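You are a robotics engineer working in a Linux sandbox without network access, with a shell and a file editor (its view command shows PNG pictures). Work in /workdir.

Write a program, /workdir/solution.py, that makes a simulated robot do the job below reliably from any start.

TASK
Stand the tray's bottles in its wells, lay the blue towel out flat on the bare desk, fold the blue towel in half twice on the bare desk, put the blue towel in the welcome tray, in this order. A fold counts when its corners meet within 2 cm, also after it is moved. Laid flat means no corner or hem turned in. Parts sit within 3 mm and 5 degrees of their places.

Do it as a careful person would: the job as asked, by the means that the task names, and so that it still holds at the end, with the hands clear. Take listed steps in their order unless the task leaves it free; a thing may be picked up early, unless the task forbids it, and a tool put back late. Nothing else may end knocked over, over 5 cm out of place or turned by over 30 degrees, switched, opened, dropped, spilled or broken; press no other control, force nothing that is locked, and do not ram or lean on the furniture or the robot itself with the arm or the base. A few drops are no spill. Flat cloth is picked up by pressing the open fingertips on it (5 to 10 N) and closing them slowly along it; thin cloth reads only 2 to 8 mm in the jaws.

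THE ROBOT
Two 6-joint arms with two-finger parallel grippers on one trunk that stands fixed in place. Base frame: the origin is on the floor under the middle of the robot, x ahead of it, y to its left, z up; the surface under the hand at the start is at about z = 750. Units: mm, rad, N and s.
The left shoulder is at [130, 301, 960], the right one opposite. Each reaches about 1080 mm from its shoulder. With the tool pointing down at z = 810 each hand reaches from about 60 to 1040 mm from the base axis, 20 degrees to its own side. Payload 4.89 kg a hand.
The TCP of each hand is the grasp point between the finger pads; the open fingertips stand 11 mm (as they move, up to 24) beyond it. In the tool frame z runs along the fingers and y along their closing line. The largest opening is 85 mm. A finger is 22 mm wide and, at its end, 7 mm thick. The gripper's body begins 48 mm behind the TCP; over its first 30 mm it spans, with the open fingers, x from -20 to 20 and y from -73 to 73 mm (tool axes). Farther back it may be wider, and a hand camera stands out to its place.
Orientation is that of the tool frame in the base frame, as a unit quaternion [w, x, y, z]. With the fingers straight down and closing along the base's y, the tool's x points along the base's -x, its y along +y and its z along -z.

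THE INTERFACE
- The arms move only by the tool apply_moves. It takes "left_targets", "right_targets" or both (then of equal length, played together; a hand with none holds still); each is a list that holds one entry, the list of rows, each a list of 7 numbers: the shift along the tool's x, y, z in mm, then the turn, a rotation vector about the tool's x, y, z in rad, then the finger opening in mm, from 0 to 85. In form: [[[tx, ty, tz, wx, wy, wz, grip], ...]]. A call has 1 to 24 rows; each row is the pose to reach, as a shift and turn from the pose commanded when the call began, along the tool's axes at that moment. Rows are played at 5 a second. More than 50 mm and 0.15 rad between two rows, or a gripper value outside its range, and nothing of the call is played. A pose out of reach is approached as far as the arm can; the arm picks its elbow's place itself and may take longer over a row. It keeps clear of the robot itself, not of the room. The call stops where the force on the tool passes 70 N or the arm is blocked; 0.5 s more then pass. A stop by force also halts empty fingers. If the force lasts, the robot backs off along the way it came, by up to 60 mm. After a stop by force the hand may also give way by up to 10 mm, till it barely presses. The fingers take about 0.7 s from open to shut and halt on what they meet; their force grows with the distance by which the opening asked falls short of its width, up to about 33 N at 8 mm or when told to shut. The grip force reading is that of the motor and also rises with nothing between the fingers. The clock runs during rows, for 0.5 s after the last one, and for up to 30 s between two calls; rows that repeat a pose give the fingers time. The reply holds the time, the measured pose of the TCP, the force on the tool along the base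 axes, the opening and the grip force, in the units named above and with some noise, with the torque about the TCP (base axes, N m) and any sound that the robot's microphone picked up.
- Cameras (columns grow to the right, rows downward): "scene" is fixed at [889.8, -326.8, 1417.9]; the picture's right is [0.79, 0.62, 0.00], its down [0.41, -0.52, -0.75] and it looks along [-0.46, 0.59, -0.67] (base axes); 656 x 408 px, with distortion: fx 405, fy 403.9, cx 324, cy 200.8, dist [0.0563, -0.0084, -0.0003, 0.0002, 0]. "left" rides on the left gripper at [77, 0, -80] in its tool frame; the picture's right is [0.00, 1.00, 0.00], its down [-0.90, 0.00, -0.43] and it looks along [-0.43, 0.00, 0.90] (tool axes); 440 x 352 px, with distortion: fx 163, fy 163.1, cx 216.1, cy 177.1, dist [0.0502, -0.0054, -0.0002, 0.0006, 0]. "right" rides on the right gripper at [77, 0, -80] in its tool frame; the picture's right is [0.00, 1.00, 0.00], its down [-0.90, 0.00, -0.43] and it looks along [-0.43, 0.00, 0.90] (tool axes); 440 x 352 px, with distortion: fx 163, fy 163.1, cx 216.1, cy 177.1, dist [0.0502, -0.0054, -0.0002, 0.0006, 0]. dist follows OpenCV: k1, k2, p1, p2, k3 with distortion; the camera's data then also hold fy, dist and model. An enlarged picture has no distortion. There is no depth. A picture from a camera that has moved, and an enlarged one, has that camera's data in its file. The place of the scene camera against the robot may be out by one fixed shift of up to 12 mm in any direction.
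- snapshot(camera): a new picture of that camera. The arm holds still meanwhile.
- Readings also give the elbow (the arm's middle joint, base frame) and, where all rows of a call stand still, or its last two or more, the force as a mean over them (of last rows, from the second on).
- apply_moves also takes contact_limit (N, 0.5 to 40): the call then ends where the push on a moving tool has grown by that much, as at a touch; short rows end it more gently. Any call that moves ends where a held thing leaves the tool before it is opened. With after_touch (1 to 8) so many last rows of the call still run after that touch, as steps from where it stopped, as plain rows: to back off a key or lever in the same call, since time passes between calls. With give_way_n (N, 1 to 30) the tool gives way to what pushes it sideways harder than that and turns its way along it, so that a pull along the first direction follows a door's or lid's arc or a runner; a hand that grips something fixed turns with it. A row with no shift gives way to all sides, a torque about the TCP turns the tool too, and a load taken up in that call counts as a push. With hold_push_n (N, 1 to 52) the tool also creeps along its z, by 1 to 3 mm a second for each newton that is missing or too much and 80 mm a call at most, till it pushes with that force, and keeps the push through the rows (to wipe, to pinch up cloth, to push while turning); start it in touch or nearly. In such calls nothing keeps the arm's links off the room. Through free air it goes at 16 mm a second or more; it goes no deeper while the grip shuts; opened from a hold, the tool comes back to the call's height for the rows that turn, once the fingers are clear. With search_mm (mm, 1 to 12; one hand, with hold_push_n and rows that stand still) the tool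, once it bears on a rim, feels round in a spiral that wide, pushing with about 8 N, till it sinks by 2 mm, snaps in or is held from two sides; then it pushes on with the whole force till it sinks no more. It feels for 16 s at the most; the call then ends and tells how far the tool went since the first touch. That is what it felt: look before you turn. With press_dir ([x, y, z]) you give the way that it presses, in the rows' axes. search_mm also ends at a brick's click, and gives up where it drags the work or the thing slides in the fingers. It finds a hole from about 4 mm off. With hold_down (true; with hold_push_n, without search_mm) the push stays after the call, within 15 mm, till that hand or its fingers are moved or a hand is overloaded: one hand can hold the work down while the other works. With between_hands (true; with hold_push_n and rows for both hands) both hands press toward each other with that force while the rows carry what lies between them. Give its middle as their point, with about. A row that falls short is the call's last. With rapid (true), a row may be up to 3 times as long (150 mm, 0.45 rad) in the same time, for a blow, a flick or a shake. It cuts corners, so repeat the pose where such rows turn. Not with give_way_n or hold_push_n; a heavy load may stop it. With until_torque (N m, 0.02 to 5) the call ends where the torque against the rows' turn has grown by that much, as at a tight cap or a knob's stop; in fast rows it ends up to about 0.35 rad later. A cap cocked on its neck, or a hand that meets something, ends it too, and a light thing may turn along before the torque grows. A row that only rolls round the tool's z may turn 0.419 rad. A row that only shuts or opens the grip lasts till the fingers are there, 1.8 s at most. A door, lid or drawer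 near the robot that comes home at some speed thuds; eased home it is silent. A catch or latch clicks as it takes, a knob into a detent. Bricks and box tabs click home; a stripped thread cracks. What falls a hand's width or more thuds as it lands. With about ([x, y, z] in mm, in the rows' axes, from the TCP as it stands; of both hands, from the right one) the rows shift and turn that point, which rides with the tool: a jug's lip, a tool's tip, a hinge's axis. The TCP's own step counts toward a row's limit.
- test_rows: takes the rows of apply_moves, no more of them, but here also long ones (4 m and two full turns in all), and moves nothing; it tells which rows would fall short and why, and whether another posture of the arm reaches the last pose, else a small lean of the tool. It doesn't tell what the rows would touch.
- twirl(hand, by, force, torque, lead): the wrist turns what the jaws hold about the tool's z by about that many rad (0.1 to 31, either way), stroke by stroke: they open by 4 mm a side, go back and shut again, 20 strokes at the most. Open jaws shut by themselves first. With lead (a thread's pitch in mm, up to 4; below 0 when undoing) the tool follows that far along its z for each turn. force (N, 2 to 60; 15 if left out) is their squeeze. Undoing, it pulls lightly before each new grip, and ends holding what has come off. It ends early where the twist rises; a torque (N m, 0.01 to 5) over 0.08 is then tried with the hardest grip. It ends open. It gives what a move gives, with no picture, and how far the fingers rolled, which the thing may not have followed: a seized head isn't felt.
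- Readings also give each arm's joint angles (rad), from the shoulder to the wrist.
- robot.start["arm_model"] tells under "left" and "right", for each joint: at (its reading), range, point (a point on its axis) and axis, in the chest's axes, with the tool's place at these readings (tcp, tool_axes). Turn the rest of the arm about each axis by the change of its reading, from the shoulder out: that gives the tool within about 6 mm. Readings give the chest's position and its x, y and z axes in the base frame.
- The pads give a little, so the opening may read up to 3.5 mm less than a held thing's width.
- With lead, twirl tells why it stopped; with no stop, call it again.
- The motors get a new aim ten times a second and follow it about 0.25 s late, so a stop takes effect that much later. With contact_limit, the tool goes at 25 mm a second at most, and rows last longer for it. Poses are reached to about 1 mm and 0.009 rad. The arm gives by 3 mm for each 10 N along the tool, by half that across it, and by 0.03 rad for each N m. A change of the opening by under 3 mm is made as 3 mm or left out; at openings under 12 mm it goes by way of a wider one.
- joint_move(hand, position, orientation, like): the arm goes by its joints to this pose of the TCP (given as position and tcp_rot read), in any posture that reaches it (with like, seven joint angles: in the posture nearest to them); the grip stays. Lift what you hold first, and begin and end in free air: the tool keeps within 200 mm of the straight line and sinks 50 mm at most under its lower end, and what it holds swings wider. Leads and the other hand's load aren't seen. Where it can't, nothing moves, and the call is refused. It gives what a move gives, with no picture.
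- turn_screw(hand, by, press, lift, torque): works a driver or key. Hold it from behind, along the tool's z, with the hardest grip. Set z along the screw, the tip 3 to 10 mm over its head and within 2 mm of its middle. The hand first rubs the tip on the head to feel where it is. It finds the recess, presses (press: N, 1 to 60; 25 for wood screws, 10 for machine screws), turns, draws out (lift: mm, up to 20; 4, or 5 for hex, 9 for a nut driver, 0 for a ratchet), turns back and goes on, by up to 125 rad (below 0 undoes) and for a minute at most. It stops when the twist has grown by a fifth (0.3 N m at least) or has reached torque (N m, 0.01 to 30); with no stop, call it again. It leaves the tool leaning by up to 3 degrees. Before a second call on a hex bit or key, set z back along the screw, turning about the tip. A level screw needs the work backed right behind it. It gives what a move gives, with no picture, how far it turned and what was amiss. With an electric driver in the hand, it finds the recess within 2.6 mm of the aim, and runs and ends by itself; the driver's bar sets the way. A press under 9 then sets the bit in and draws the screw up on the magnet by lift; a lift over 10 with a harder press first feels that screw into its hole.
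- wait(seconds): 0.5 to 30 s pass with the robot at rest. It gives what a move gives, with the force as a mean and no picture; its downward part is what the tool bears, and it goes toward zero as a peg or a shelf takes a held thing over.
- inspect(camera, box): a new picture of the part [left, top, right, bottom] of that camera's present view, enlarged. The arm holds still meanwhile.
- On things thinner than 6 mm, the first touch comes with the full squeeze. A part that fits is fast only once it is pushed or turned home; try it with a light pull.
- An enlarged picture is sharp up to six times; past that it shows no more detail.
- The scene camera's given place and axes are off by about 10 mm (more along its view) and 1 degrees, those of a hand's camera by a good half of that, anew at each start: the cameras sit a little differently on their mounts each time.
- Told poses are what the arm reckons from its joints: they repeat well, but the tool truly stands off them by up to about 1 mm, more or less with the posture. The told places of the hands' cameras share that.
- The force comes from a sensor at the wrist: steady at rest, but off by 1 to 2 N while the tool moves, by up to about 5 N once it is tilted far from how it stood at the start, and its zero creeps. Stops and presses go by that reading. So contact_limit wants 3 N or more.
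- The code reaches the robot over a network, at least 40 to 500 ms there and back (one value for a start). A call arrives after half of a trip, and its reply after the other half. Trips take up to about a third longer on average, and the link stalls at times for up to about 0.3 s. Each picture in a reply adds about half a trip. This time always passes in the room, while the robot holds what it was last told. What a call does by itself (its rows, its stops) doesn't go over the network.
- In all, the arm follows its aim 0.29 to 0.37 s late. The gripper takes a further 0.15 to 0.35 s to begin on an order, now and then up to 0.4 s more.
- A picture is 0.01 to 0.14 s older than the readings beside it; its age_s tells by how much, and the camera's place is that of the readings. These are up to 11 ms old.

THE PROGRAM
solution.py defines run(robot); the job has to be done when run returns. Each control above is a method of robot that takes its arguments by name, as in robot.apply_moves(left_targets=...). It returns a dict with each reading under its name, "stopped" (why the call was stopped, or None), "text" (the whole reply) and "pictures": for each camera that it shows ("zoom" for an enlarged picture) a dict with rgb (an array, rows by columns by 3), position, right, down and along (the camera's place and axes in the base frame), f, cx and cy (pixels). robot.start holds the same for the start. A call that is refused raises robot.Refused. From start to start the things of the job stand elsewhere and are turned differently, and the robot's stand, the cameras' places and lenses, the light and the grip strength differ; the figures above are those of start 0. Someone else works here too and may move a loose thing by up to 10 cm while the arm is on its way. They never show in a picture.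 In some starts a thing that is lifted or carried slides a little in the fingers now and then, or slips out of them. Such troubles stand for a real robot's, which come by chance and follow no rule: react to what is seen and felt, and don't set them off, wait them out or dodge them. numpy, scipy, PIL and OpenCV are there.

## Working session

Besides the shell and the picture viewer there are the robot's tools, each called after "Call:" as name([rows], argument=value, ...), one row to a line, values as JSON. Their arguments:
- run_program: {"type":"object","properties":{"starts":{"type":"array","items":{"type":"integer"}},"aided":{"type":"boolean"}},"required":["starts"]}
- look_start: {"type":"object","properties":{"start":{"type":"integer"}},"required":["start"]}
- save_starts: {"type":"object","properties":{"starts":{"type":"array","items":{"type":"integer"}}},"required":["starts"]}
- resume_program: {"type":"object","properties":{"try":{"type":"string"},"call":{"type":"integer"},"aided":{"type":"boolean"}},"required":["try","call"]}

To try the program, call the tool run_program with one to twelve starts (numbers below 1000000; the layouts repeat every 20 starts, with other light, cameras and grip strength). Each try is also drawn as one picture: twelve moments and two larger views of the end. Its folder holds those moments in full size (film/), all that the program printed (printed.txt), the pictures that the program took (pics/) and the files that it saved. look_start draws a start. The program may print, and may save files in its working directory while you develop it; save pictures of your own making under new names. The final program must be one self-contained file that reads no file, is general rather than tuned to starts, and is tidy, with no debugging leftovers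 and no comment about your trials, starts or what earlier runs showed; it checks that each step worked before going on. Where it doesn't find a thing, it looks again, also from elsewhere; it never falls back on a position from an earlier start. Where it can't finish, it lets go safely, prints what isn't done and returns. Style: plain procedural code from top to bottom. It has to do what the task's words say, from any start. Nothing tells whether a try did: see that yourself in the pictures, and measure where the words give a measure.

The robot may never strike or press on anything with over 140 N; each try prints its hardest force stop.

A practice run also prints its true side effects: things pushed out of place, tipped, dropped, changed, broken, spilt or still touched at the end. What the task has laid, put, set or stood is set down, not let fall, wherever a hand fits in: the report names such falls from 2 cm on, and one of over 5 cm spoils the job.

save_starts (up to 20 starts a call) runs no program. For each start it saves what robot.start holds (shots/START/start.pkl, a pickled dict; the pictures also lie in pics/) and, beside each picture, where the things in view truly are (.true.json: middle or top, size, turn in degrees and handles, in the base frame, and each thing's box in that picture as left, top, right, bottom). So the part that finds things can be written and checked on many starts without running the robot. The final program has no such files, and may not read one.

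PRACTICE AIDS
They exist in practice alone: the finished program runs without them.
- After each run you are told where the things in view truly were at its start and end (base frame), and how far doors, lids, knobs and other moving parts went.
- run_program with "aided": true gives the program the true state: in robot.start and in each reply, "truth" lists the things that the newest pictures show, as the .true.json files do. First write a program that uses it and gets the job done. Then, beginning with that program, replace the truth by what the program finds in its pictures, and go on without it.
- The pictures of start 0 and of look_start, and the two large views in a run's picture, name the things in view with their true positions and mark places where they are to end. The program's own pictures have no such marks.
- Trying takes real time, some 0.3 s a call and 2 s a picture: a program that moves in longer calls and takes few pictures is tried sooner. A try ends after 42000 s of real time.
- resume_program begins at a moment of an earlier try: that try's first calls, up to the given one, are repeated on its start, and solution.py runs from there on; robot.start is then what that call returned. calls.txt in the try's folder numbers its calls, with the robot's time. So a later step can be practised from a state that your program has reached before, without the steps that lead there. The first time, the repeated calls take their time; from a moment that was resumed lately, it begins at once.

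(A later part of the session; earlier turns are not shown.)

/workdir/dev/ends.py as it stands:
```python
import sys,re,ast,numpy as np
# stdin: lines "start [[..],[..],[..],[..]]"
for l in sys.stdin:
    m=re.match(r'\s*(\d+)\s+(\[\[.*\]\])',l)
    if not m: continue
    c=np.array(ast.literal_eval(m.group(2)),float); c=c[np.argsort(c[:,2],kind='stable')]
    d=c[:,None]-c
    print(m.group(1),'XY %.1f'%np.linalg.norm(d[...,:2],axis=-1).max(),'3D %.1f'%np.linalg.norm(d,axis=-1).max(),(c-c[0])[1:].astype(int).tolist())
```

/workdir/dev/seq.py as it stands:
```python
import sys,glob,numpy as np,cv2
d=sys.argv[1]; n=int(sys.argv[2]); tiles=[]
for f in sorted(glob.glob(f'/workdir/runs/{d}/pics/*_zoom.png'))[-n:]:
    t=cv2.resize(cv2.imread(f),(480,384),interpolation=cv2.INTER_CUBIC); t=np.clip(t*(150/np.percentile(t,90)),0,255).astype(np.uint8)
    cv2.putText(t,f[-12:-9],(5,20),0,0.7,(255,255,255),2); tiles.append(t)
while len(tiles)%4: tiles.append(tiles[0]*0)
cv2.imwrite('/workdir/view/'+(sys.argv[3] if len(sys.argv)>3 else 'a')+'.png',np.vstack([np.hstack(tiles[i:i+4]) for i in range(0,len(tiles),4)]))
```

Call:
run_program(starts=[637,638,620,621,626,627,628,629,631,634,636,639])

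```text
start 637: the program ran to its end; ended at 578 s after 258 calls; force stops 0; side effects: none; picture: runs/105_start637/film.png
truly, at the start (base frame, mm): welcome tray middle [580.0, 159.0, 764.0], turned 94.0 degrees; mouthwash bottle middle [607.0, 55.0, 798.0], turned 94.0 degrees; mouthwash bottle middle [557.0, 124.0, 798.0], turned 94.0 degrees; mouthwash bottle middle [592.0, 199.0, 798.0], turned 94.0 degrees; blue towel middle [618.0, 460.0, 771.0], its own corners [[625.0, 508.0, 753.0], [696.0, 398.0, 753.0], [622.0, 340.0, 755.0], [516.0, 547.0, 753.0]], 29% lying open; bare desk top [665.0, 294.0, 750.0], turned -90.0 degrees; welcome tray top [582.0, 126.0, 756.0], turned 94.0 degrees; white box middle [863.0, 50.0, 825.0], turned -93.0 degrees
truly, at the end (base frame, mm): welcome tray middle [580.0, 159.0, 764.0], turned 94.0 degrees; mouthwash bottle middle [508.0, 287.0, 798.0], turned 99.0 degrees; mouthwash bottle middle [571.0, 291.0, 798.0], turned 103.0 degrees; mouthwash bottle middle [635.0, 295.0, 798.0], turned 85.0 degrees; blue towel middle [577.0, 142.0, 769.0], its own corners [[642.0, 242.0, 765.0], [637.0, 242.0, 771.0], [637.0, 242.0, 778.0], [641.0, 238.0, 759.0]], 25% lying open; bare desk top [665.0, 294.0, 750.0], turned -90.0 degrees; welcome tray top [582.0, 126.0, 756.0], turned 94.0 degrees; white box middle [863.0, 50.0, 825.0], turned -93.0 degrees
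Setback: a hand fell short
Done.

start 638: the program ran to its end; ended at 1409 s after 572 calls; force stops 0; side effects: none; picture: runs/105_start638/film.png
truly, at the start (base frame, mm): welcome tray middle [558.0, -6.0, 764.0], turned 93.0 degrees; mouthwash bottle middle [583.0, -110.0, 798.0], turned 93.0 degrees; mouthwash bottle middle [534.0, -40.0, 798.0], turned 93.0 degrees; mouthwash bottle middle [571.0, 34.0, 798.0], turned 93.0 degrees; blue towel middle [585.0, 377.0, 771.0], its own corners [[588.0, 424.0, 753.0], [656.0, 312.0, 753.0], [591.0, 261.0, 754.0], [476.0, 460.0, 753.0]], 28% lying open; bare desk top [615.0, 194.0, 750.0], turned -90.0 degrees; welcome tray top [559.0, -39.0, 756.0], turned 93.0 degrees; white box middle [812.0, -50.0, 825.0], turned -93.0 degrees
truly, at the end (base frame, mm): welcome tray middle [558.0, -6.0, 764.0], turned 93.0 degrees; mouthwash bottle middle [487.0, 123.0, 798.0], turned 97.0 degrees; mouthwash bottle middle [551.0, 126.0, 798.0], turned 100.0 degrees; mouthwash bottle middle [614.0, 129.0, 798.0], turned 84.0 degrees; blue towel middle [557.0, -23.0, 769.0], its own corners [[627.0, 73.0, 764.0], [621.0, 76.0, 772.0], [625.0, 72.0, 779.0], [624.0, 69.0, 759.0]], 25% lying open; bare desk top [615.0, 194.0, 750.0], turned -90.0 degrees; welcome tray top [559.0, -39.0, 756.0], turned 93.0 degrees; white box middle [812.0, -50.0, 825.0], turned -93.0 degrees
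Setback: the corners of the first fold do not meet
Done.

start 620: the program ran to its end; ended at 506 s after 230 calls; force stops 0; side effects: none; picture: runs/105_start620/film.png
truly, at the start (base frame, mm): welcome tray middle [592.0, 103.0, 764.0], turned -86.0 degrees; mouthwash bottle middle [565.0, 206.0, 798.0], turned -86.0 degrees; mouthwash bottle middle [615.0, 138.0, 798.0], turned -86.0 degrees; mouthwash bottle middle [580.0, 63.0, 798.0], turned -86.0 degrees; blue towel middle [641.0, 472.0, 771.0], its own corners [[656.0, 516.0, 753.0], [717.0, 399.0, 753.0], [638.0, 362.0, 753.0], [549.0, 562.0, 753.0]], 29% lying open; bare desk top [665.0, 294.0, 750.0], turned -90.0 degrees; welcome tray top [590.0, 136.0, 756.0], turned -86.0 degrees; white box middle [863.0, 50.0, 825.0], turned -93.0 degrees
truly, at the end (base frame, mm): welcome tray middle [592.0, 103.0, 764.0], turned -86.0 degrees; mouthwash bottle middle [538.0, -33.0, 798.0], turned -81.0 degrees; mouthwash bottle middle [602.0, -29.0, 798.0], turned -81.0 degrees; mouthwash bottle middle [666.0, -23.0, 798.0], turned -94.0 degrees; blue towel middle [591.0, 144.0, 769.0], its own corners [[654.0, 243.0, 759.0], [655.0, 239.0, 778.0], [661.0, 240.0, 770.0], [658.0, 243.0, 765.0]], 26% lying open; bare desk top [665.0, 294.0, 750.0], turned -90.0 degrees; welcome tray top [590.0, 136.0, 756.0], turned -86.0 degrees; white box middle [863.0, 50.0, 825.0], turned -93.0 degrees
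Done.

start 621: the program ran to its end; ended at 472 s after 248 calls; force stops 0; side effects: none; picture: runs/105_start621/film.png
truly, at the start (base frame, mm): welcome tray middle [497.0, 210.0, 764.0], turned -94.0 degrees; mouthwash bottle middle [485.0, 316.0, 798.0], turned -94.0 degrees; mouthwash bottle middle [525.0, 241.0, 798.0], turned -94.0 degrees; mouthwash bottle middle [479.0, 172.0, 798.0], turned -94.0 degrees; blue towel middle [519.0, 466.0, 772.0], its own corners [[527.0, 509.0, 753.0], [595.0, 401.0, 753.0], [514.0, 347.0, 790.0], [412.0, 546.0, 753.0]], 30% lying open; bare desk top [565.0, 294.0, 750.0], turned -90.0 degrees; welcome tray top [500.0, 243.0, 756.0], turned -94.0 degrees; white box middle [763.0, 50.0, 825.0], turned -93.0 degrees
truly, at the end (base frame, mm): welcome tray middle [497.0, 210.0, 764.0], turned -94.0 degrees; mouthwash bottle middle [423.0, 84.0, 798.0], turned -102.0 degrees; mouthwash bottle middle [487.0, 79.0, 798.0], turned -92.0 degrees; mouthwash bottle middle [550.0, 74.0, 798.0], turned -100.0 degrees; blue towel middle [500.0, 262.0, 768.0], its own corners [[566.0, 357.0, 759.0], [569.0, 350.0, 781.0], [568.0, 357.0, 771.0], [570.0, 361.0, 764.0]], 25% lying open; bare desk top [565.0, 294.0, 750.0], turned -90.0 degrees; welcome tray top [500.0, 243.0, 756.0], turned -94.0 degrees; white box middle [763.0, 50.0, 825.0], turned -93.0 degrees
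Done.

start 626: the program ran to its end; ended at 669 s after 304 calls; force stops 0; side effects: none; picture: runs/105_start626/film.png
truly, at the start (base frame, mm): welcome tray middle [629.0, 148.0, 764.0], turned -84.0 degrees; mouthwash bottle middle [598.0, 250.0, 798.0], turned -84.0 degrees; mouthwash bottle middle [650.0, 183.0, 798.0], turned -84.0 degrees; mouthwash bottle middle [618.0, 107.0, 798.0], turned -84.0 degrees; blue towel middle [717.0, 511.0, 771.0], its own corners [[723.0, 557.0, 753.0], [794.0, 447.0, 753.0], [730.0, 392.0, 758.0], [614.0, 594.0, 754.0]], 29% lying open; bare desk top [715.0, 344.0, 750.0], turned -90.0 degrees; welcome tray top [625.0, 180.0, 756.0], turned -84.0 degrees
truly, at the end (base frame, mm): welcome tray middle [629.0, 148.0, 764.0], turned -84.0 degrees; mouthwash bottle middle [579.0, 10.0, 798.0], turned -77.0 degrees; mouthwash bottle middle [643.0, 16.0, 798.0], turned -77.0 degrees; mouthwash bottle middle [706.0, 23.0, 798.0], turned -90.0 degrees; blue towel middle [625.0, 189.0, 768.0], its own corners [[684.0, 294.0, 767.0], [682.0, 288.0, 772.0], [678.0, 290.0, 780.0], [677.0, 294.0, 759.0]], 26% lying open; bare desk top [715.0, 344.0, 750.0], turned -90.0 degrees; welcome tray top [625.0, 180.0, 756.0], turned -84.0 degrees; white box middle [913.0, 100.0, 825.0], turned -93.0 degrees
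Setback: the jaws did not catch the towel
Done.

start 627: the program ran to its end; ended at 695 s after 312 calls; force stops 0; side effects: none; picture: runs/105_start627/film.png
truly, at the start (base frame, mm): welcome tray middle [584.0, 155.0, 764.0], turned -91.0 degrees; mouthwash bottle middle [565.0, 260.0, 798.0], turned -91.0 degrees; mouthwash bottle middle [609.0, 187.0, 798.0], turned -91.0 degrees; mouthwash bottle middle [568.0, 116.0, 798.0], turned -91.0 degrees; blue towel middle [653.0, 527.0, 771.0], its own corners [[661.0, 571.0, 753.0], [729.0, 460.0, 753.0], [662.0, 410.0, 755.0], [546.0, 605.0, 753.0]], 30% lying open; bare desk top [665.0, 344.0, 750.0], turned -90.0 degrees; welcome tray top [584.0, 188.0, 756.0], turned -91.0 degrees; white box middle [863.0, 100.0, 825.0], turned -93.0 degrees
truly, at the end (base frame, mm): welcome tray middle [584.0, 155.0, 764.0], turned -91.0 degrees; mouthwash bottle middle [518.0, 24.0, 798.0], turned -93.0 degrees; mouthwash bottle middle [582.0, 23.0, 798.0], turned -92.0 degrees; mouthwash bottle middle [646.0, 23.0, 798.0], turned -134.0 degrees; blue towel middle [581.0, 198.0, 768.0], its own corners [[650.0, 295.0, 762.0], [650.0, 294.0, 772.0], [645.0, 292.0, 777.0], [638.0, 298.0, 759.0]], 26% lying open; bare desk top [665.0, 344.0, 750.0], turned -90.0 degrees; welcome tray top [584.0, 188.0, 756.0], turned -91.0 degrees; white box middle [863.0, 100.0, 825.0], turned -93.0 degrees
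Done.

start 628: the program ran to its end; ended at 551 s after 245 calls; force stops 0; side effects: none; picture: runs/105_start628/film.png
truly, at the start (base frame, mm): welcome tray middle [587.0, 2.0, 764.0], turned -92.0 degrees; mouthwash bottle middle [570.0, 108.0, 798.0], turned -92.0 degrees; mouthwash bottle middle [613.0, 35.0, 798.0], turned -92.0 degrees; mouthwash bottle middle [571.0, -36.0, 798.0], turned -92.0 degrees; blue towel middle [620.0, 375.0, 772.0], its own corners [[626.0, 423.0, 753.0], [694.0, 312.0, 753.0], [633.0, 253.0, 771.0], [517.0, 467.0, 753.0]], 30% lying open; bare desk top [665.0, 194.0, 750.0], turned -90.0 degrees; welcome tray top [588.0, 35.0, 756.0], turned -92.0 degrees
truly, at the end (base frame, mm): welcome tray middle [587.0, 3.0, 764.0], turned -92.0 degrees; mouthwash bottle middle [518.0, -127.0, 798.0], turned -101.0 degrees; mouthwash bottle middle [582.0, -129.0, 798.0], turned -97.0 degrees; mouthwash bottle middle [646.0, -132.0, 798.0], turned -104.0 degrees; blue towel middle [591.0, 46.0, 769.0], its own corners [[659.0, 139.0, 759.0], [661.0, 137.0, 778.0], [669.0, 136.0, 770.0], [665.0, 139.0, 765.0]], 25% lying open; bare desk top [665.0, 194.0, 750.0], turned -90.0 degrees; welcome tray top [588.0, 36.0, 756.0], turned -92.0 degrees; white box middle [862.0, -50.0, 825.0], turned -93.0 degrees
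Done.

start 629: the program ran to its end; ended at 820 s after 348 calls; force stops 0; side effects: none; picture: runs/105_start629/film.png
truly, at the start (base frame, mm): welcome tray middle [634.0, 104.0, 764.0], turned -85.0 degrees; mouthwash bottle middle [605.0, 207.0, 798.0], turned -85.0 degrees; mouthwash bottle middle [656.0, 140.0, 798.0], turned -85.0 degrees; mouthwash bottle middle [623.0, 64.0, 798.0], turned -85.0 degrees; blue towel middle [661.0, 470.0, 770.0], its own corners [[664.0, 518.0, 753.0], [737.0, 417.0, 754.0], [690.0, 352.0, 753.0], [551.0, 549.0, 754.0]], 31% lying open; bare desk top [715.0, 294.0, 750.0], turned -90.0 degrees; welcome tray top [631.0, 137.0, 756.0], turned -85.0 degrees
truly, at the end (base frame, mm): welcome tray middle [634.0, 104.0, 764.0], turned -85.0 degrees; mouthwash bottle middle [583.0, -33.0, 798.0], turned -79.0 degrees; mouthwash bottle middle [646.0, -28.0, 798.0], turned -79.0 degrees; mouthwash bottle middle [710.0, -21.0, 798.0], turned -93.0 degrees; blue towel middle [629.0, 149.0, 768.0], its own corners [[687.0, 250.0, 765.0], [667.0, 255.0, 766.0], [682.0, 251.0, 777.0], [682.0, 252.0, 759.0]], 26% lying open; bare desk top [715.0, 294.0, 750.0], turned -90.0 degrees; welcome tray top [631.0, 137.0, 756.0], turned -85.0 degrees; white box middle [913.0, 50.0, 825.0], turned -93.0 degrees
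Setback: the first fold is askew
Done.

start 631: the program ran to its end; ended at 529 s after 224 calls; force stops 0; side effects: none; picture: runs/105_start631/film.png
truly, at the start (base frame, mm): welcome tray middle [497.0, -68.0, 764.0], turned -94.0 degrees; mouthwash bottle middle [484.0, 38.0, 798.0], turned -94.0 degrees; mouthwash bottle middle [524.0, -37.0, 798.0], turned -94.0 degrees; mouthwash bottle middle [479.0, -106.0, 798.0], turned -94.0 degrees; blue towel middle [510.0, 312.0, 770.0], its own corners [[518.0, 358.0, 753.0], [584.0, 251.0, 754.0], [512.0, 190.0, 762.0], [403.0, 392.0, 753.0]], 31% lying open; bare desk top [565.0, 144.0, 750.0], turned -90.0 degrees; welcome tray top [499.0, -35.0, 756.0], turned -94.0 degrees; white box middle [762.0, -100.0, 825.0], turned -93.0 degrees
truly, at the end (base frame, mm): welcome tray middle [497.0, -68.0, 764.0], turned -94.0 degrees; mouthwash bottle middle [424.0, -196.0, 798.0], turned -102.0 degrees; mouthwash bottle middle [488.0, -200.0, 798.0], turned -86.0 degrees; mouthwash bottle middle [552.0, -204.0, 798.0], turned -98.0 degrees; blue towel middle [498.0, -24.0, 768.0], its own corners [[566.0, 70.0, 759.0], [566.0, 69.0, 780.0], [569.0, 70.0, 771.0], [570.0, 70.0, 765.0]], 25% lying open; bare desk top [565.0, 144.0, 750.0], turned -90.0 degrees; welcome tray top [499.0, -36.0, 756.0], turned -94.0 degrees; white box middle [762.0, -100.0, 825.0], turned -93.0 degrees
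Done.

start 634: the program ran to its end; ended at 736 s after 330 calls; force stops 0; side effects: none; picture: runs/105_start634/film.png
truly, at the start (base frame, mm): welcome tray middle [607.0, 49.0, 764.0], turned -87.0 degrees; mouthwash bottle middle [582.0, 153.0, 798.0], turned -87.0 degrees; mouthwash bottle middle [630.0, 84.0, 798.0], turned -87.0 degrees; mouthwash bottle middle [594.0, 10.0, 798.0], turned -87.0 degrees; blue towel middle [632.0, 411.0, 770.0], its own corners [[643.0, 458.0, 753.0], [713.0, 347.0, 753.0], [641.0, 303.0, 756.0], [535.0, 494.0, 753.0]], 28% lying open; bare desk top [665.0, 244.0, 750.0], turned -90.0 degrees; welcome tray top [606.0, 82.0, 756.0], turned -87.0 degrees
truly, at the end (base frame, mm): welcome tray middle [607.0, 49.0, 764.0], turned -87.0 degrees; mouthwash bottle middle [550.0, -86.0, 798.0], turned -84.0 degrees; mouthwash bottle middle [614.0, -82.0, 798.0], turned -85.0 degrees; mouthwash bottle middle [677.0, -79.0, 798.0], turned -96.0 degrees; blue towel middle [601.0, 103.0, 768.0], its own corners [[658.0, 208.0, 763.0], [657.0, 207.0, 771.0], [656.0, 202.0, 777.0], [655.0, 207.0, 759.0]], 26% lying open; bare desk top [665.0, 244.0, 750.0], turned -90.0 degrees; welcome tray top [606.0, 82.0, 756.0], turned -87.0 degrees; white box middle [862.0, 0.0, 825.0], turned -93.0 degrees
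Done.

start 636: the program ran to its end; ended at 734 s after 293 calls; force stops 0; side effects: none; picture: runs/105_start636/film.png
truly, at the start (base frame, mm): welcome tray middle [627.0, 4.0, 764.0], turned -88.0 degrees; mouthwash bottle middle [605.0, 109.0, 798.0], turned -88.0 degrees; mouthwash bottle middle [651.0, 38.0, 798.0], turned -88.0 degrees; mouthwash bottle middle [613.0, -35.0, 798.0], turned -88.0 degrees; blue towel middle [702.0, 373.0, 771.0], its own corners [[705.0, 419.0, 753.0], [773.0, 308.0, 754.0], [709.0, 256.0, 753.0], [595.0, 458.0, 753.0]], 28% lying open; bare desk top [715.0, 194.0, 750.0], turned -90.0 degrees; welcome tray top [626.0, 37.0, 756.0], turned -88.0 degrees; white box middle [912.0, -50.0, 825.0], turned -93.0 degrees
truly, at the end (base frame, mm): welcome tray middle [627.0, 4.0, 764.0], turned -89.0 degrees; mouthwash bottle middle [566.0, -129.0, 798.0], turned -88.0 degrees; mouthwash bottle middle [631.0, -127.0, 798.0], turned -88.0 degrees; mouthwash bottle middle [695.0, -126.0, 798.0], turned -98.0 degrees; blue towel middle [630.0, 48.0, 769.0], its own corners [[690.0, 149.0, 759.0], [692.0, 146.0, 780.0], [694.0, 144.0, 772.0], [696.0, 144.0, 760.0]], 26% lying open; bare desk top [715.0, 194.0, 750.0], turned -90.0 degrees; welcome tray top [627.0, 37.0, 756.0], turned -89.0 degrees; white box middle [912.0, -50.0, 825.0], turned -93.0 degrees
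Setback: the corners of the first fold do not meet
Done.

start 639: the program ran to its end; ended at 630 s after 269 calls; force stops 0; side effects: none; picture: runs/105_start639/film.png
truly, at the start (base frame, mm): welcome tray middle [532.0, 152.0, 764.0], turned -93.0 degrees; mouthwash bottle middle [517.0, 258.0, 798.0], turned -93.0 degrees; mouthwash bottle middle [559.0, 184.0, 798.0], turned -93.0 degrees; mouthwash bottle middle [515.0, 114.0, 798.0], turned -93.0 degrees; blue towel middle [585.0, 527.0, 771.0], its own corners [[588.0, 574.0, 753.0], [656.0, 462.0, 753.0], [591.0, 411.0, 754.0], [476.0, 610.0, 753.0]], 28% lying open; bare desk top [615.0, 344.0, 750.0], turned -90.0 degrees; welcome tray top [534.0, 185.0, 756.0], turned -93.0 degrees
truly, at the end (base frame, mm): welcome tray middle [532.0, 152.0, 764.0], turned -93.0 degrees; mouthwash bottle middle [462.0, 24.0, 798.0], turned -98.0 degrees; mouthwash bottle middle [526.0, 21.0, 798.0], turned -98.0 degrees; mouthwash bottle middle [590.0, 17.0, 798.0], turned -96.0 degrees; blue towel middle [533.0, 204.0, 768.0], its own corners [[602.0, 305.0, 764.0], [595.0, 303.0, 772.0], [600.0, 292.0, 781.0], [598.0, 299.0, 759.0]], 26% lying open; bare desk top [615.0, 344.0, 750.0], turned -90.0 degrees; welcome tray top [534.0, 185.0, 756.0], turned -93.0 degrees; white box middle [812.0, 100.0, 825.0], turned -93.0 degrees
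Done.
```

```bash
cd /workdir && cat > dev/ends_105.txt <<'E'
637 [[642.0, 242.0, 765.0], [637.0, 242.0, 771.0], [637.0, 242.0, 778.0], [641.0, 238.0, 759.0]]
638 [[627.0, 73.0, 764.0], [621.0, 76.0, 772.0], [625.0, 72.0, 779.0], [624.0, 69.0, 759.0]]
620 [[654.0, 243.0, 759.0], [655.0, 239.0, 778.0], [661.0, 240.0, 770.0], [658.0, 243.0, 765.0]]
621 [[566.0, 357.0, 759.0], [569.0, 350.0, 781.0], [568.0, 357.0, 771.0], [570.0, 361.0, 764.0]]
626 [[684.0, 294.0, 767.0], [682.0, 288.0, 772.0], [678.0, 290.0, 780.0], [677.0, 294.0, 759.0]]
627 [[650.0, 295.0, 762.0], [650.0, 294.0, 772.0], [645.0, 292.0, 777.0], [638.0, 298.0, 759.0]]
628 [[659.0, 139.0, 759.0], [661.0, 137.0, 778.0], [669.0, 136.0, 770.0], [665.0, 139.0, 765.0]]
629 [[687.0, 250.0, 765.0], [667.0, 255.0, 766.0], [682.0, 251.0, 777.0], [682.0, 252.0, 759.0]]
631 [[566.0, 70.0, 759.0], [566.0, 69.0, 780.0], [569.0, 70.0, 771.0], [570.0, 70.0, 765.0]]
634 [[658.0, 208.0, 763.0], [657.0, 207.0, 771.0], [656.0, 202.0, 777.0], [655.0, 207.0, 759.0]]
636 [[690.0, 149.0, 759.0], [692.0, 146.0, 780.0], [694.0, 144.0, 772.0], [696.0, 144.0, 760.0]]
639 [[602.0, 305.0, 764.0], [595.0, 303.0, 772.0], [600.0, 292.0, 781.0], [598.0, 299.0, 759.0]]
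E
python3 dev/ends.py < dev/ends_105.txt; python3 dev/seq.py 105_start629 24 a
```

```text
637 XY 5.7 3D 19.8 [[1, 4, 6], [-4, 4, 12], [-4, 4, 19]]
638 XY 7.6 3D 20.2 [[3, 4, 5], [-3, 7, 13], [1, 3, 20]]
620 XY 7.6 3D 19.4 [[4, 0, 6], [7, -3, 11], [1, -4, 19]]
621 XY 11.0 3D 23.3 [[4, 4, 5], [2, 0, 12], [3, -7, 22]]
626 XY 7.8 3D 21.4 [[7, 0, 8], [5, -6, 13], [1, -4, 21]]
627 XY 12.6 3D 20.2 [[12, -3, 3], [12, -4, 13], [7, -6, 18]]
628 XY 10.4 3D 19.2 [[6, 0, 6], [10, -3, 11], [2, -2, 19]]
629 XY 20.6 3D 20.6 [[5, -2, 6], [-15, 3, 7], [0, -1, 18]]
631 XY 4.1 3D 21.0 [[4, 0, 6], [3, 0, 12], [0, -1, 21]]
634 XY 6.3 3D 18.7 [[3, 1, 4], [2, 0, 12], [1, -5, 18]]
636 XY 7.8 3D 21.3 [[6, -5, 1], [4, -5, 13], [2, -3, 21]]
639 XY 13.2 3D 23.2 [[4, 6, 5], [-3, 4, 13], [2, -7, 22]]
```

View /workdir/view/a.png

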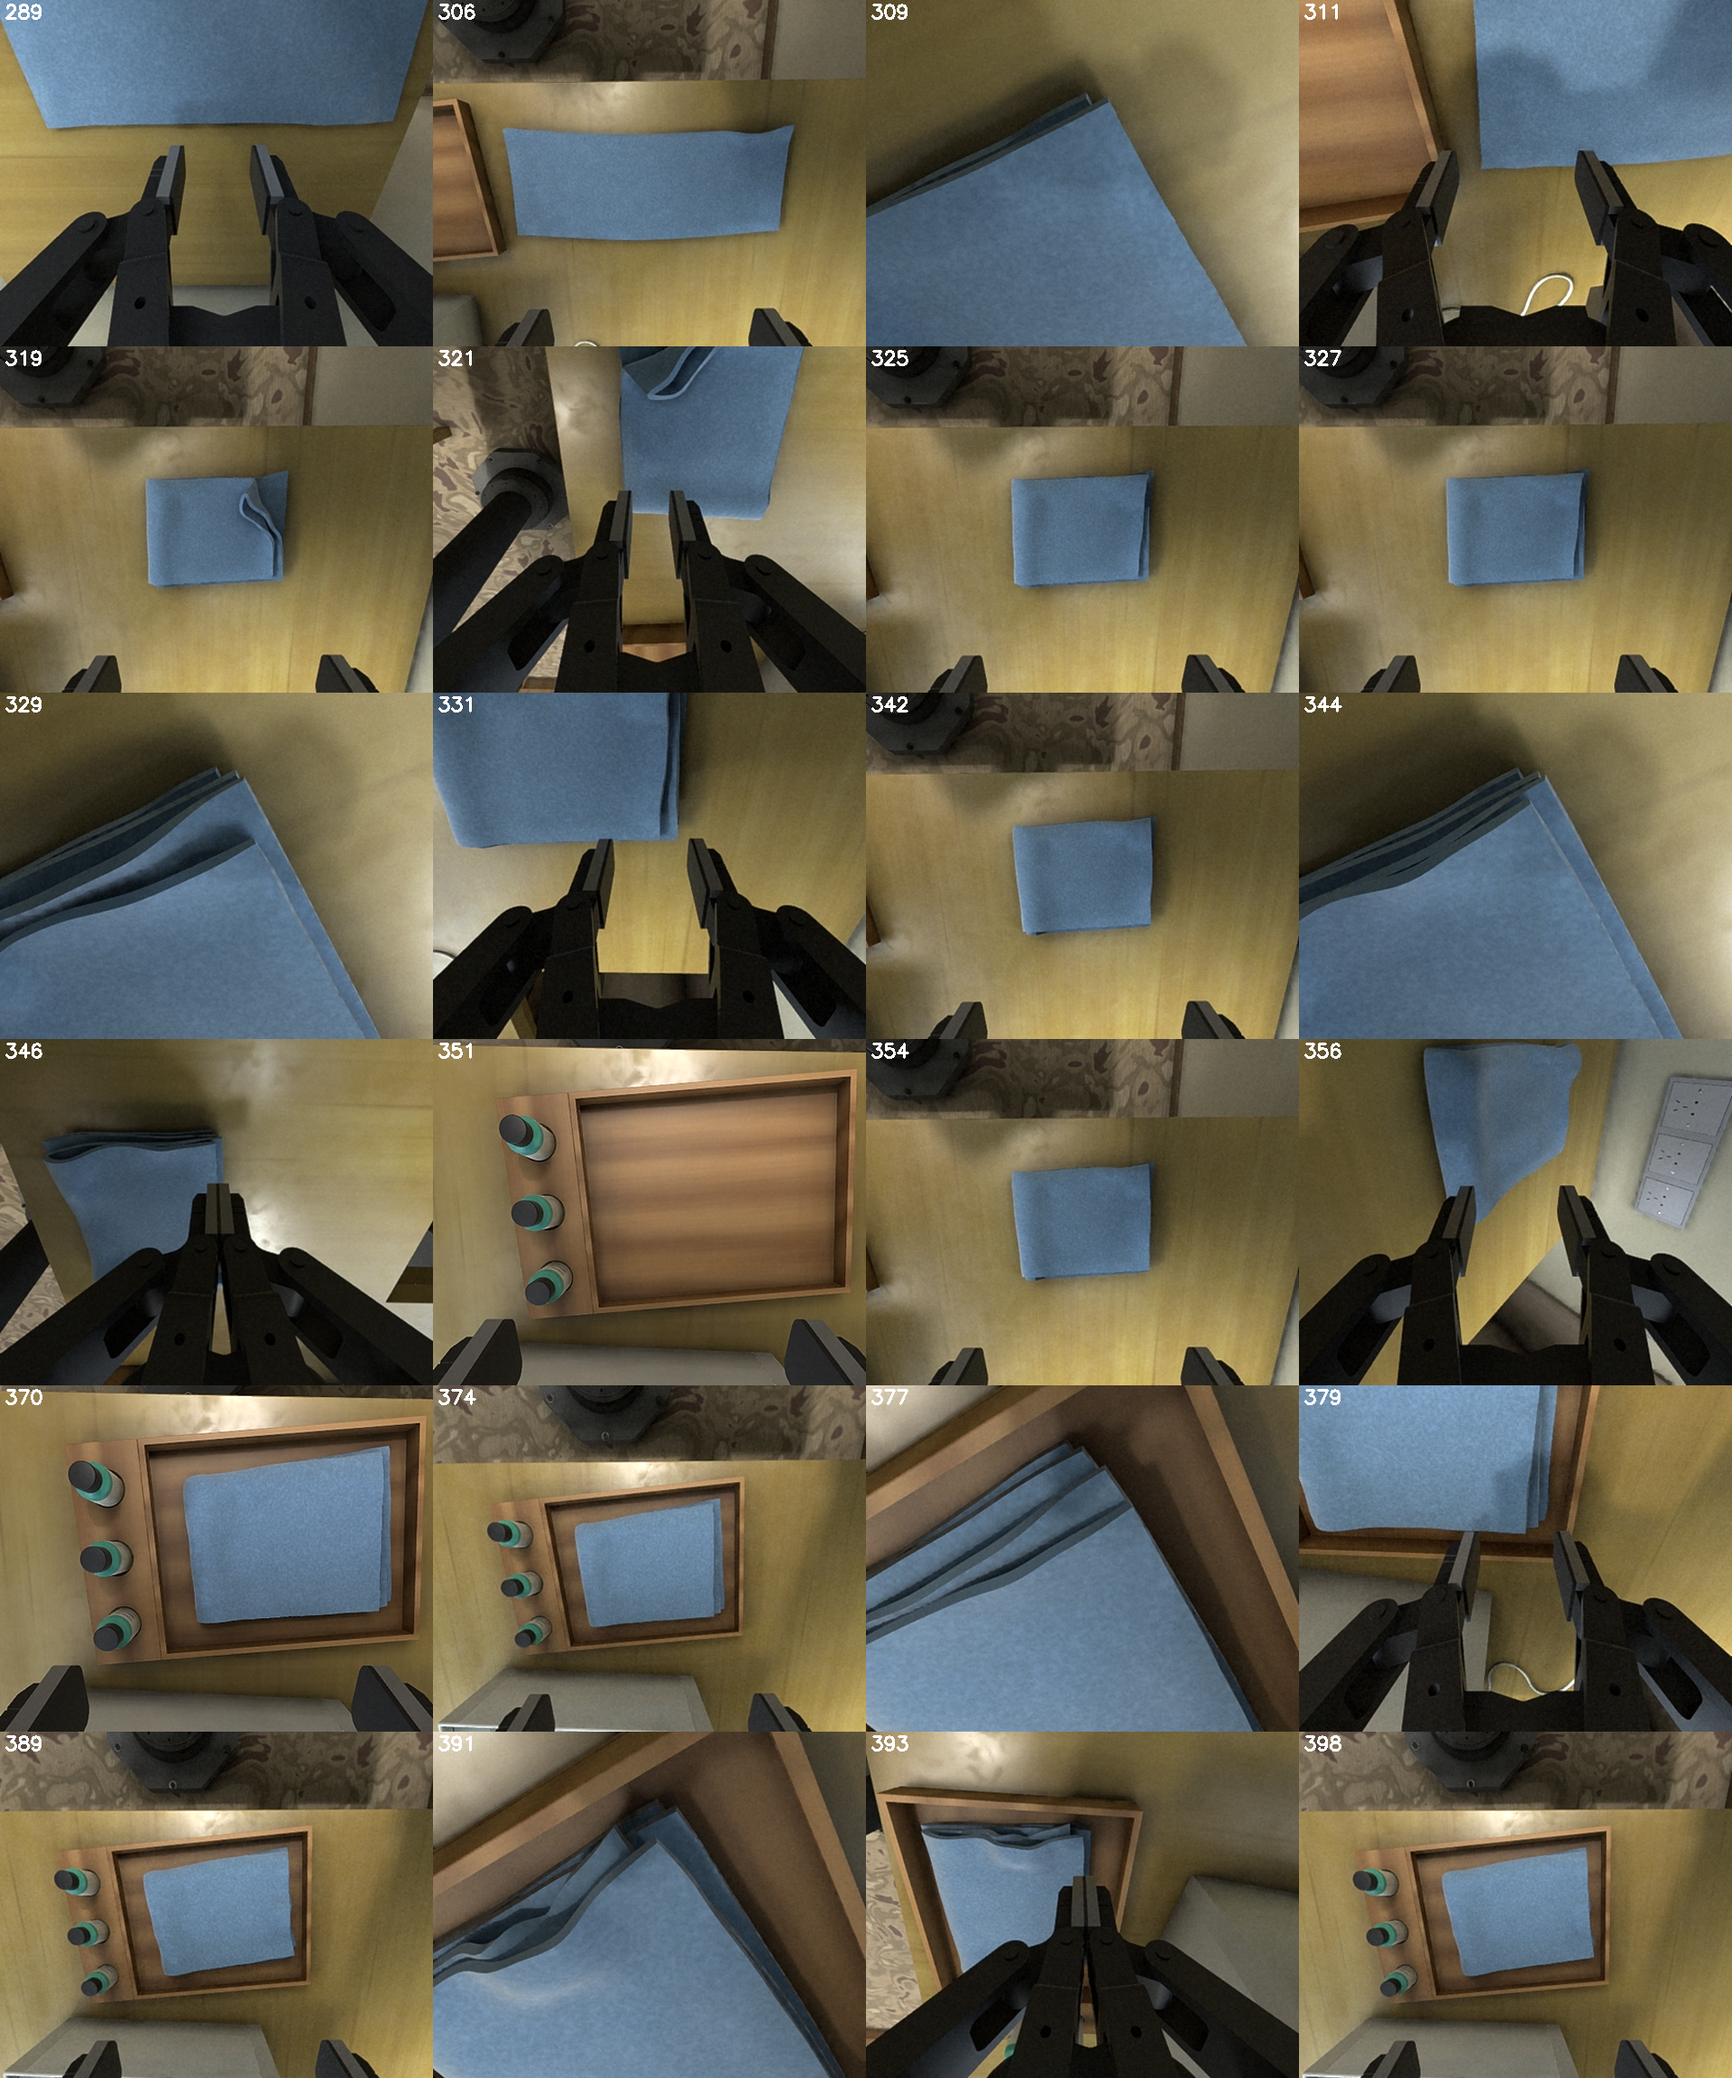

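```bash
cd /workdir && cat dev/r_pat.py; cat dev/pats.py; grep -l "PAT" runs/*/log.txt | head -20; for f in $(grep -l "PAT" runs/*/log.txt | head -8); do echo $f; grep "PAT" $f | cut -c1-200 | head -14; done; ls runs | tail -50 | tr '\n' ' '
```

```text
def run(robot):
    world["robot"] = robot
    read(robot.start)
    for h in HANDS:
        hand[h]["grip"] = 85
    dev_begin(robot)
    outline = folded_in_tray()
    way = fold_frame(outline, toward(np.pi / 2))[1]
    def corner():
        c = np.array(truth("blue towel")[0]["own_corners"]); return c[np.argmax(c[:, 2]), :2]
    base = corner()
    def rep(tag):
        route({"left": [rise("left", 870)]}, rest=5); route({"left": [rise("left", 875)]}, contact_limit=3)
        picture("left", [60, 100, 380, 351]); log(tag); dev_stack(base, corner(), way, TRAY_FLOOR)
    R = down(heading(way) - np.pi / 2)
    def pat(a, b, f):
        q = corner() + a * way + b * across(way)
        travel({"left": [(at(q, 870), R, 0), (at(q, 825), R, 0)]}, rest=2)
        touch_down("left", TRAY_FLOOR + 20, f); log("pat", a, b, f, hands(), D["last"]["left_force"])
    for a, b, f, slide in P["pats"]:
        pat(a, b, f)
        if slide:
            move("left", hand["left"]["p"] + at(slide[0] * way + slide[1] * across(way), slide[2]), speed=40)
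        else:
            read(robot.wait(seconds=2))
        rep("after")
import sys,glob,re,ast,numpy as np
np.set_printoptions(precision=1,suppress=True,linewidth=200)
G={750:[],756:[]}
for f in sorted(glob.glob(f'/workdir/runs/{sys.argv[1]}*/log.txt')):
    for l in open(f):
        m=re.search(r'PAT (\d+).0 (\S+) (\[\[.*\]\])',l)
        if not m: continue
        if m.group(2)=='start': G[int(m.group(1))].append([f.split('/')[3]])
        G[int(m.group(1))][-1].append(np.r_[np.zeros((1,3)),ast.literal_eval(m.group(3))])
for k,g in G.items():
    n=max(map(len,g)); g=[s for s in g if len(s)==n]
    A=np.array([s[1:] for s in g]); d=A[:,:,:,None]-A[:,:,None]
    xy=np.linalg.norm(d[...,:2],axis=-1).max((2,3)); d3=np.linalg.norm(d,axis=-1).max((2,3))
    for s,a,x,y in zip(g,A,xy,d3): print(k,s[0][4:],str(a[:,3].round().astype(int).tolist()).replace(' ',''),x.round(),y)
    print('mean top',A[:,:,3].mean(0).round(1).tolist(),'third',A[:,:,2].mean(0).round(1).tolist(),'second',A[:,:,1].mean(0).round(1).tolist(),'XY',xy.mean(0),'3D',d3.mean(0),(d3<20).mean(0))
runs/049_start6/log.txt
runs/050_start11/log.txt
runs/053_start18/log.txt
runs/100_start440/log.txt
runs/100_start442/log.txt
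runs/100_start443/log.txt
runs/100_start444/log.txt
runs/100_start448/log.txt
runs/100_start451/log.txt
runs/100_start452/log.txt
runs/100_start455/log.txt
runs/100_start456/log.txt
runs/100_start477/log.txt
runs/100_start478/log.txt
runs/049_start6/log.txt
453 PATTED call 44 len 195 widths [147, 147, 150] sides [196, 145, 189, 143] area 0.241 along [-6, -3, 2, 6] across [-3, 5, -1, -1] XY 12 3D 24 z [3, 9, 16, 23]
runs/050_start11/log.txt
384 PATTED call 44 len 192 widths [153, 145, 148] sides [193, 143, 183, 137] area 0.237 along [-1, 1, -1, 1] across [-1, 7, -2, -5] XY 12 3D 21 z [4, 9, 17, 25]
runs/053_start18/log.txt
721 PATTED call 48 len 196 widths [150, 151, 152] sides [187, 140, 191, 142] area 0.244 along [-6, -3, 0, 10] across [-11, 3, 5, 4] XY 22 3D 30 z [3, 3, 18, 23]
runs/100_start440/log.txt
404 PAT 750.0 start [[-0.1, -6.0, 6.0], [1.9, -5.0, 13.0], [-2.1, -5.0, 22.0]] [-0.7, 0.4]
414 PAT 750.0 -6,9,14:5.6,11.4 [[0.8, -7.0, 6.0], [1.9, -5.0, 13.0], [-2.1, -6.0, 21.0]] [-0.7, 1.4]
420 PAT 750.0 0,0,14:3.4,8.8 [[-0.2, -7.0, 6.0], [1.9, -5.0, 13.0], [-3.2, -7.9, 19.0]] [-0.7, 3.4]
426 PAT 750.0 3.5,-5,14:3.4,4.9 [[-1.2, -7.0, 6.0], [1.9, -6.0, 12.0], [-3.3, -11.9, 16.0]] [-0.6, 6.4]
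511 PAT 756.0 start [[8.8, -2.1, 6.0], [2.2, 1.7, 12.0], [-7.3, -2.1, 17.0]] [1.9, -0.6]
521 PAT 756.0 -6,9,14:5.2,11.2 [[7.9, -1.0, 6.0], [2.1, 0.7, 12.0], [-6.4, -3.2, 17.0]] [1.1, 0.6]
527 PAT 756.0 0,0,14:4.1,9.4 [[8.8, -2.1, 6.0], [2.1, 0.7, 12.0], [-6.7, -5.2, 17.0]] [1.3, 2.5]
533 PAT 756.0 3.5,-5,14:3.4,3.9 [[8.9, -1.1, 6.0], [1.1, 0.9, 12.0], [-8.0, -8.1, 15.0]] [2.7, 5.4]
runs/100_start442/log.txt
389 PAT 750.0 start [[-6.3, -5.7, 1.0], [-5.9, 2.3, 13.0], [-10.2, -4.5, 20.0]] [-0.8, 0.2]
397 PAT 750.0 -6,9,14:5.1,11.0 [[-6.4, -6.7, 1.0], [-6.9, 1.4, 13.0], [-11.3, -5.4, 20.0]] [-0.7, 1.2]
403 PAT 750.0 0,0,14:3.9,7.9 [[-6.4, -6.7, 0.0], [-6.9, 1.4, 12.0], [-11.5, -9.4, 17.0]] [-0.6, 4.2]
409 PAT 750.0 3.5,-5,14:3.2,3.4 [[-6.4, -6.7, 1.0], [-6.9, 1.4, 12.0], [-11.6, -11.4, 14.0]] [-0.5, 6.2]
505 PAT 756.0 start [[7.1, -2.9, 5.0], [-6.1, 5.9, 12.0], [-4.0, 0.9, 18.0]] [0.7, 0.6]
514 PAT 756.0 -6,9,14:5.2,10.4 [[7.0, -1.9, 7.0], [-5.1, 5.9, 11.0], [-5.0, 0.9, 17.0]] [1.7, 1.7]
520 PAT 756.0 0,0,14:5.0,8.8 [[7.0, -1.9, 8.0], [-6.1, 4.9, 12.0], [-6.0, -1.1, 17.0]] [2.6, 3.7]
526 PAT 756.0 3.5,-5,14:4.6,7.2 [[7.1, -2.9, 6.0], [-6.1, 6.9, 12.0], [-6.9, -4.1, 16.0]] [3.6, 6.7]
runs/100_start443/log.txt
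400 PAT 750.0 start [[-0.4, -6.0, 6.0], [-1.3, -3.9, 13.0], [-4.3, -3.7, 22.0]] [-0.1, 0.4]
409 PAT 750.0 -6,9,14:5.9,10.9 [[-0.4, -6.0, 6.0], [-1.3, -4.9, 13.0], [-3.3, -4.8, 21.0]] [-1.1, 1.4]
416 PAT 750.0 0,0,14:5.2,8.6 [[0.6, -6.1, 6.0], [-1.3, -4.9, 13.0], [-4.5, -6.7, 19.0]] [0.1, 3.4]
422 PAT 750.0 3.5,-5,14:3.4,4.2 [[-1.5, -6.9, 6.0], [-1.4, -5.9, 13.0], [-5.9, -12.6, 16.0]] [0.3, 7.3]
503 PAT 756.0 start [[9.0, -1.3, 5.0], [9.1, 4.7, 13.0], [-4.0, 0.1, 18.0]] [2.8, -0.2]
513 PAT 756.0 -6,9,14:5.2,10.5 [[9.0, -1.3, 5.0], [9.1, 3.7, 13.0], [-3.0, -0.9, 17.0]] [1.8, 0.8]
519 PAT 756.0 0,0,14:5.9,8.8 [[10.0, -1.3, 5.0], [9.1, 3.7, 12.0], [-3.1, -2.9, 17.0]] [1.9, 2.8]
526 PAT 756.0 3.5,-5,14:3.1,4.7 [[9.0, -1.3, 5.0], [9.1, 3.7, 13.0], [-3.2, -5.9, 16.0]] [2.0, 5.8]
runs/100_start444/log.txt
418 PAT 750.0 start [[-1.1, -5.0, 6.0], [-0.1, -3.0, 13.0], [-3.0, -0.9, 21.0]] [-0.2, 0.5]
429 PAT 750.0 -6,9,14:5.2,11.2 [[-0.1, -5.0, 6.0], [-0.1, -4.0, 13.0], [-4.0, -0.9, 21.0]] [0.8, 0.5]
436 PAT 750.0 0,0,14:4.6,9.7 [[-0.1, -5.0, 6.0], [-0.1, -3.0, 12.0], [-4.1, -2.9, 19.0]] [0.9, 2.4]
443 PAT 750.0 3.5,-5,14:4.2,7.5 [[-1.1, -6.0, 6.0], [0.9, -6.0, 12.0], [-3.2, -6.9, 17.0]] [-0.1, 4.5]
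534 PAT 756.0 start [[12.0, 0.4, 5.0], [2.1, 1.9, 13.0], [-4.9, 1.2, 19.0]] [1.0, -0.9]
545 PAT 756.0 -6,9,14:4.8,11.1 [[12.0, -0.6, 4.0], [1.1, 1.9, 12.0], [-5.0, 0.3, 18.0]] [1.0, 0.1]
552 PAT 756.0 0,0,14:4.3,9.7 [[12.0, 0.4, 4.0], [1.1, 1.9, 12.0], [-6.0, -0.7, 18.0]] [2.1, 1.1]
559 PAT 756.0 3.5,-5,14:1.9,5.1 [[12.1, 2.4, 3.0], [1.1, 2.9, 12.0], [-6.3, -6.7, 15.0]] [2.4, 7.1]
runs/100_start448/log.txt
362 PAT 750.0 start [[-1.2, -3.9, 6.0], [-0.1, -2.0, 13.0], [-0.9, 1.1, 22.0]] [0.1, 0.7]
370 PAT 750.0 -6,9,14:5.1,11.9 [[-1.3, -4.9, 6.0], [-0.2, -3.0, 13.0], [-1.9, 1.1, 22.0]] [0.1, 0.7]
375 PAT 750.0 0,0,14:5.6,10.0 [[-2.2, -3.9, 6.0], [-0.2, -3.0, 13.0], [-2.1, -0.9, 20.0]] [0.2, 2.7]
381 PAT 750.0 3.5,-5,14:3.7,8.2 [[-2.3, -4.9, 5.0], [-0.2, -4.0, 13.0], [-2.2, -3.9, 19.0]] [0.4, 4.7]
456 PAT 756.0 start [[5.0, -2.1, 6.0], [7.0, 1.9, 14.0], [-0.9, 3.0, 19.0]] [1.7, -0.1]
464 PAT 756.0 -6,9,14:5.8,11.6 [[5.0, -2.1, 6.0], [7.0, 1.9, 13.0], [-0.9, 3.0, 19.0]] [1.7, -0.1]
469 PAT 756.0 0,0,14:4.8,10.2 [[5.0, -1.1, 6.0], [6.1, 2.9, 13.0], [-0.9, 3.0, 19.0]] [1.7, 0.9]
474 PAT 756.0 3.5,-5,14:4.7,9.3 [[5.0, -1.1, 6.0], [6.1, 2.9, 13.0], [-1.0, 2.0, 18.0]] [1.8, 1.9]
100_start478 101_start500 101_start501 101_start506 101_start507 101_start508 101_start509 101_start510 101_start511 101_start514 101_start517 101_start518 101_start519 102_start214 103_start522 103_start524 103_start526 103_start527 103_start528 103_start530 103_start532 103_start535 103_start537 103_start538 103_start557 103_start558 104_start602 104_start603 104_start604 104_start605 104_start607 104_start608 104_start610 104_start612 104_start613 104_start615 104_start617 104_start618 105_start620 105_start621 105_start626 105_start627 105_start628 105_start629 105_start631 105_start634 105_start636 105_start637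 105_start638 105_start639 
```

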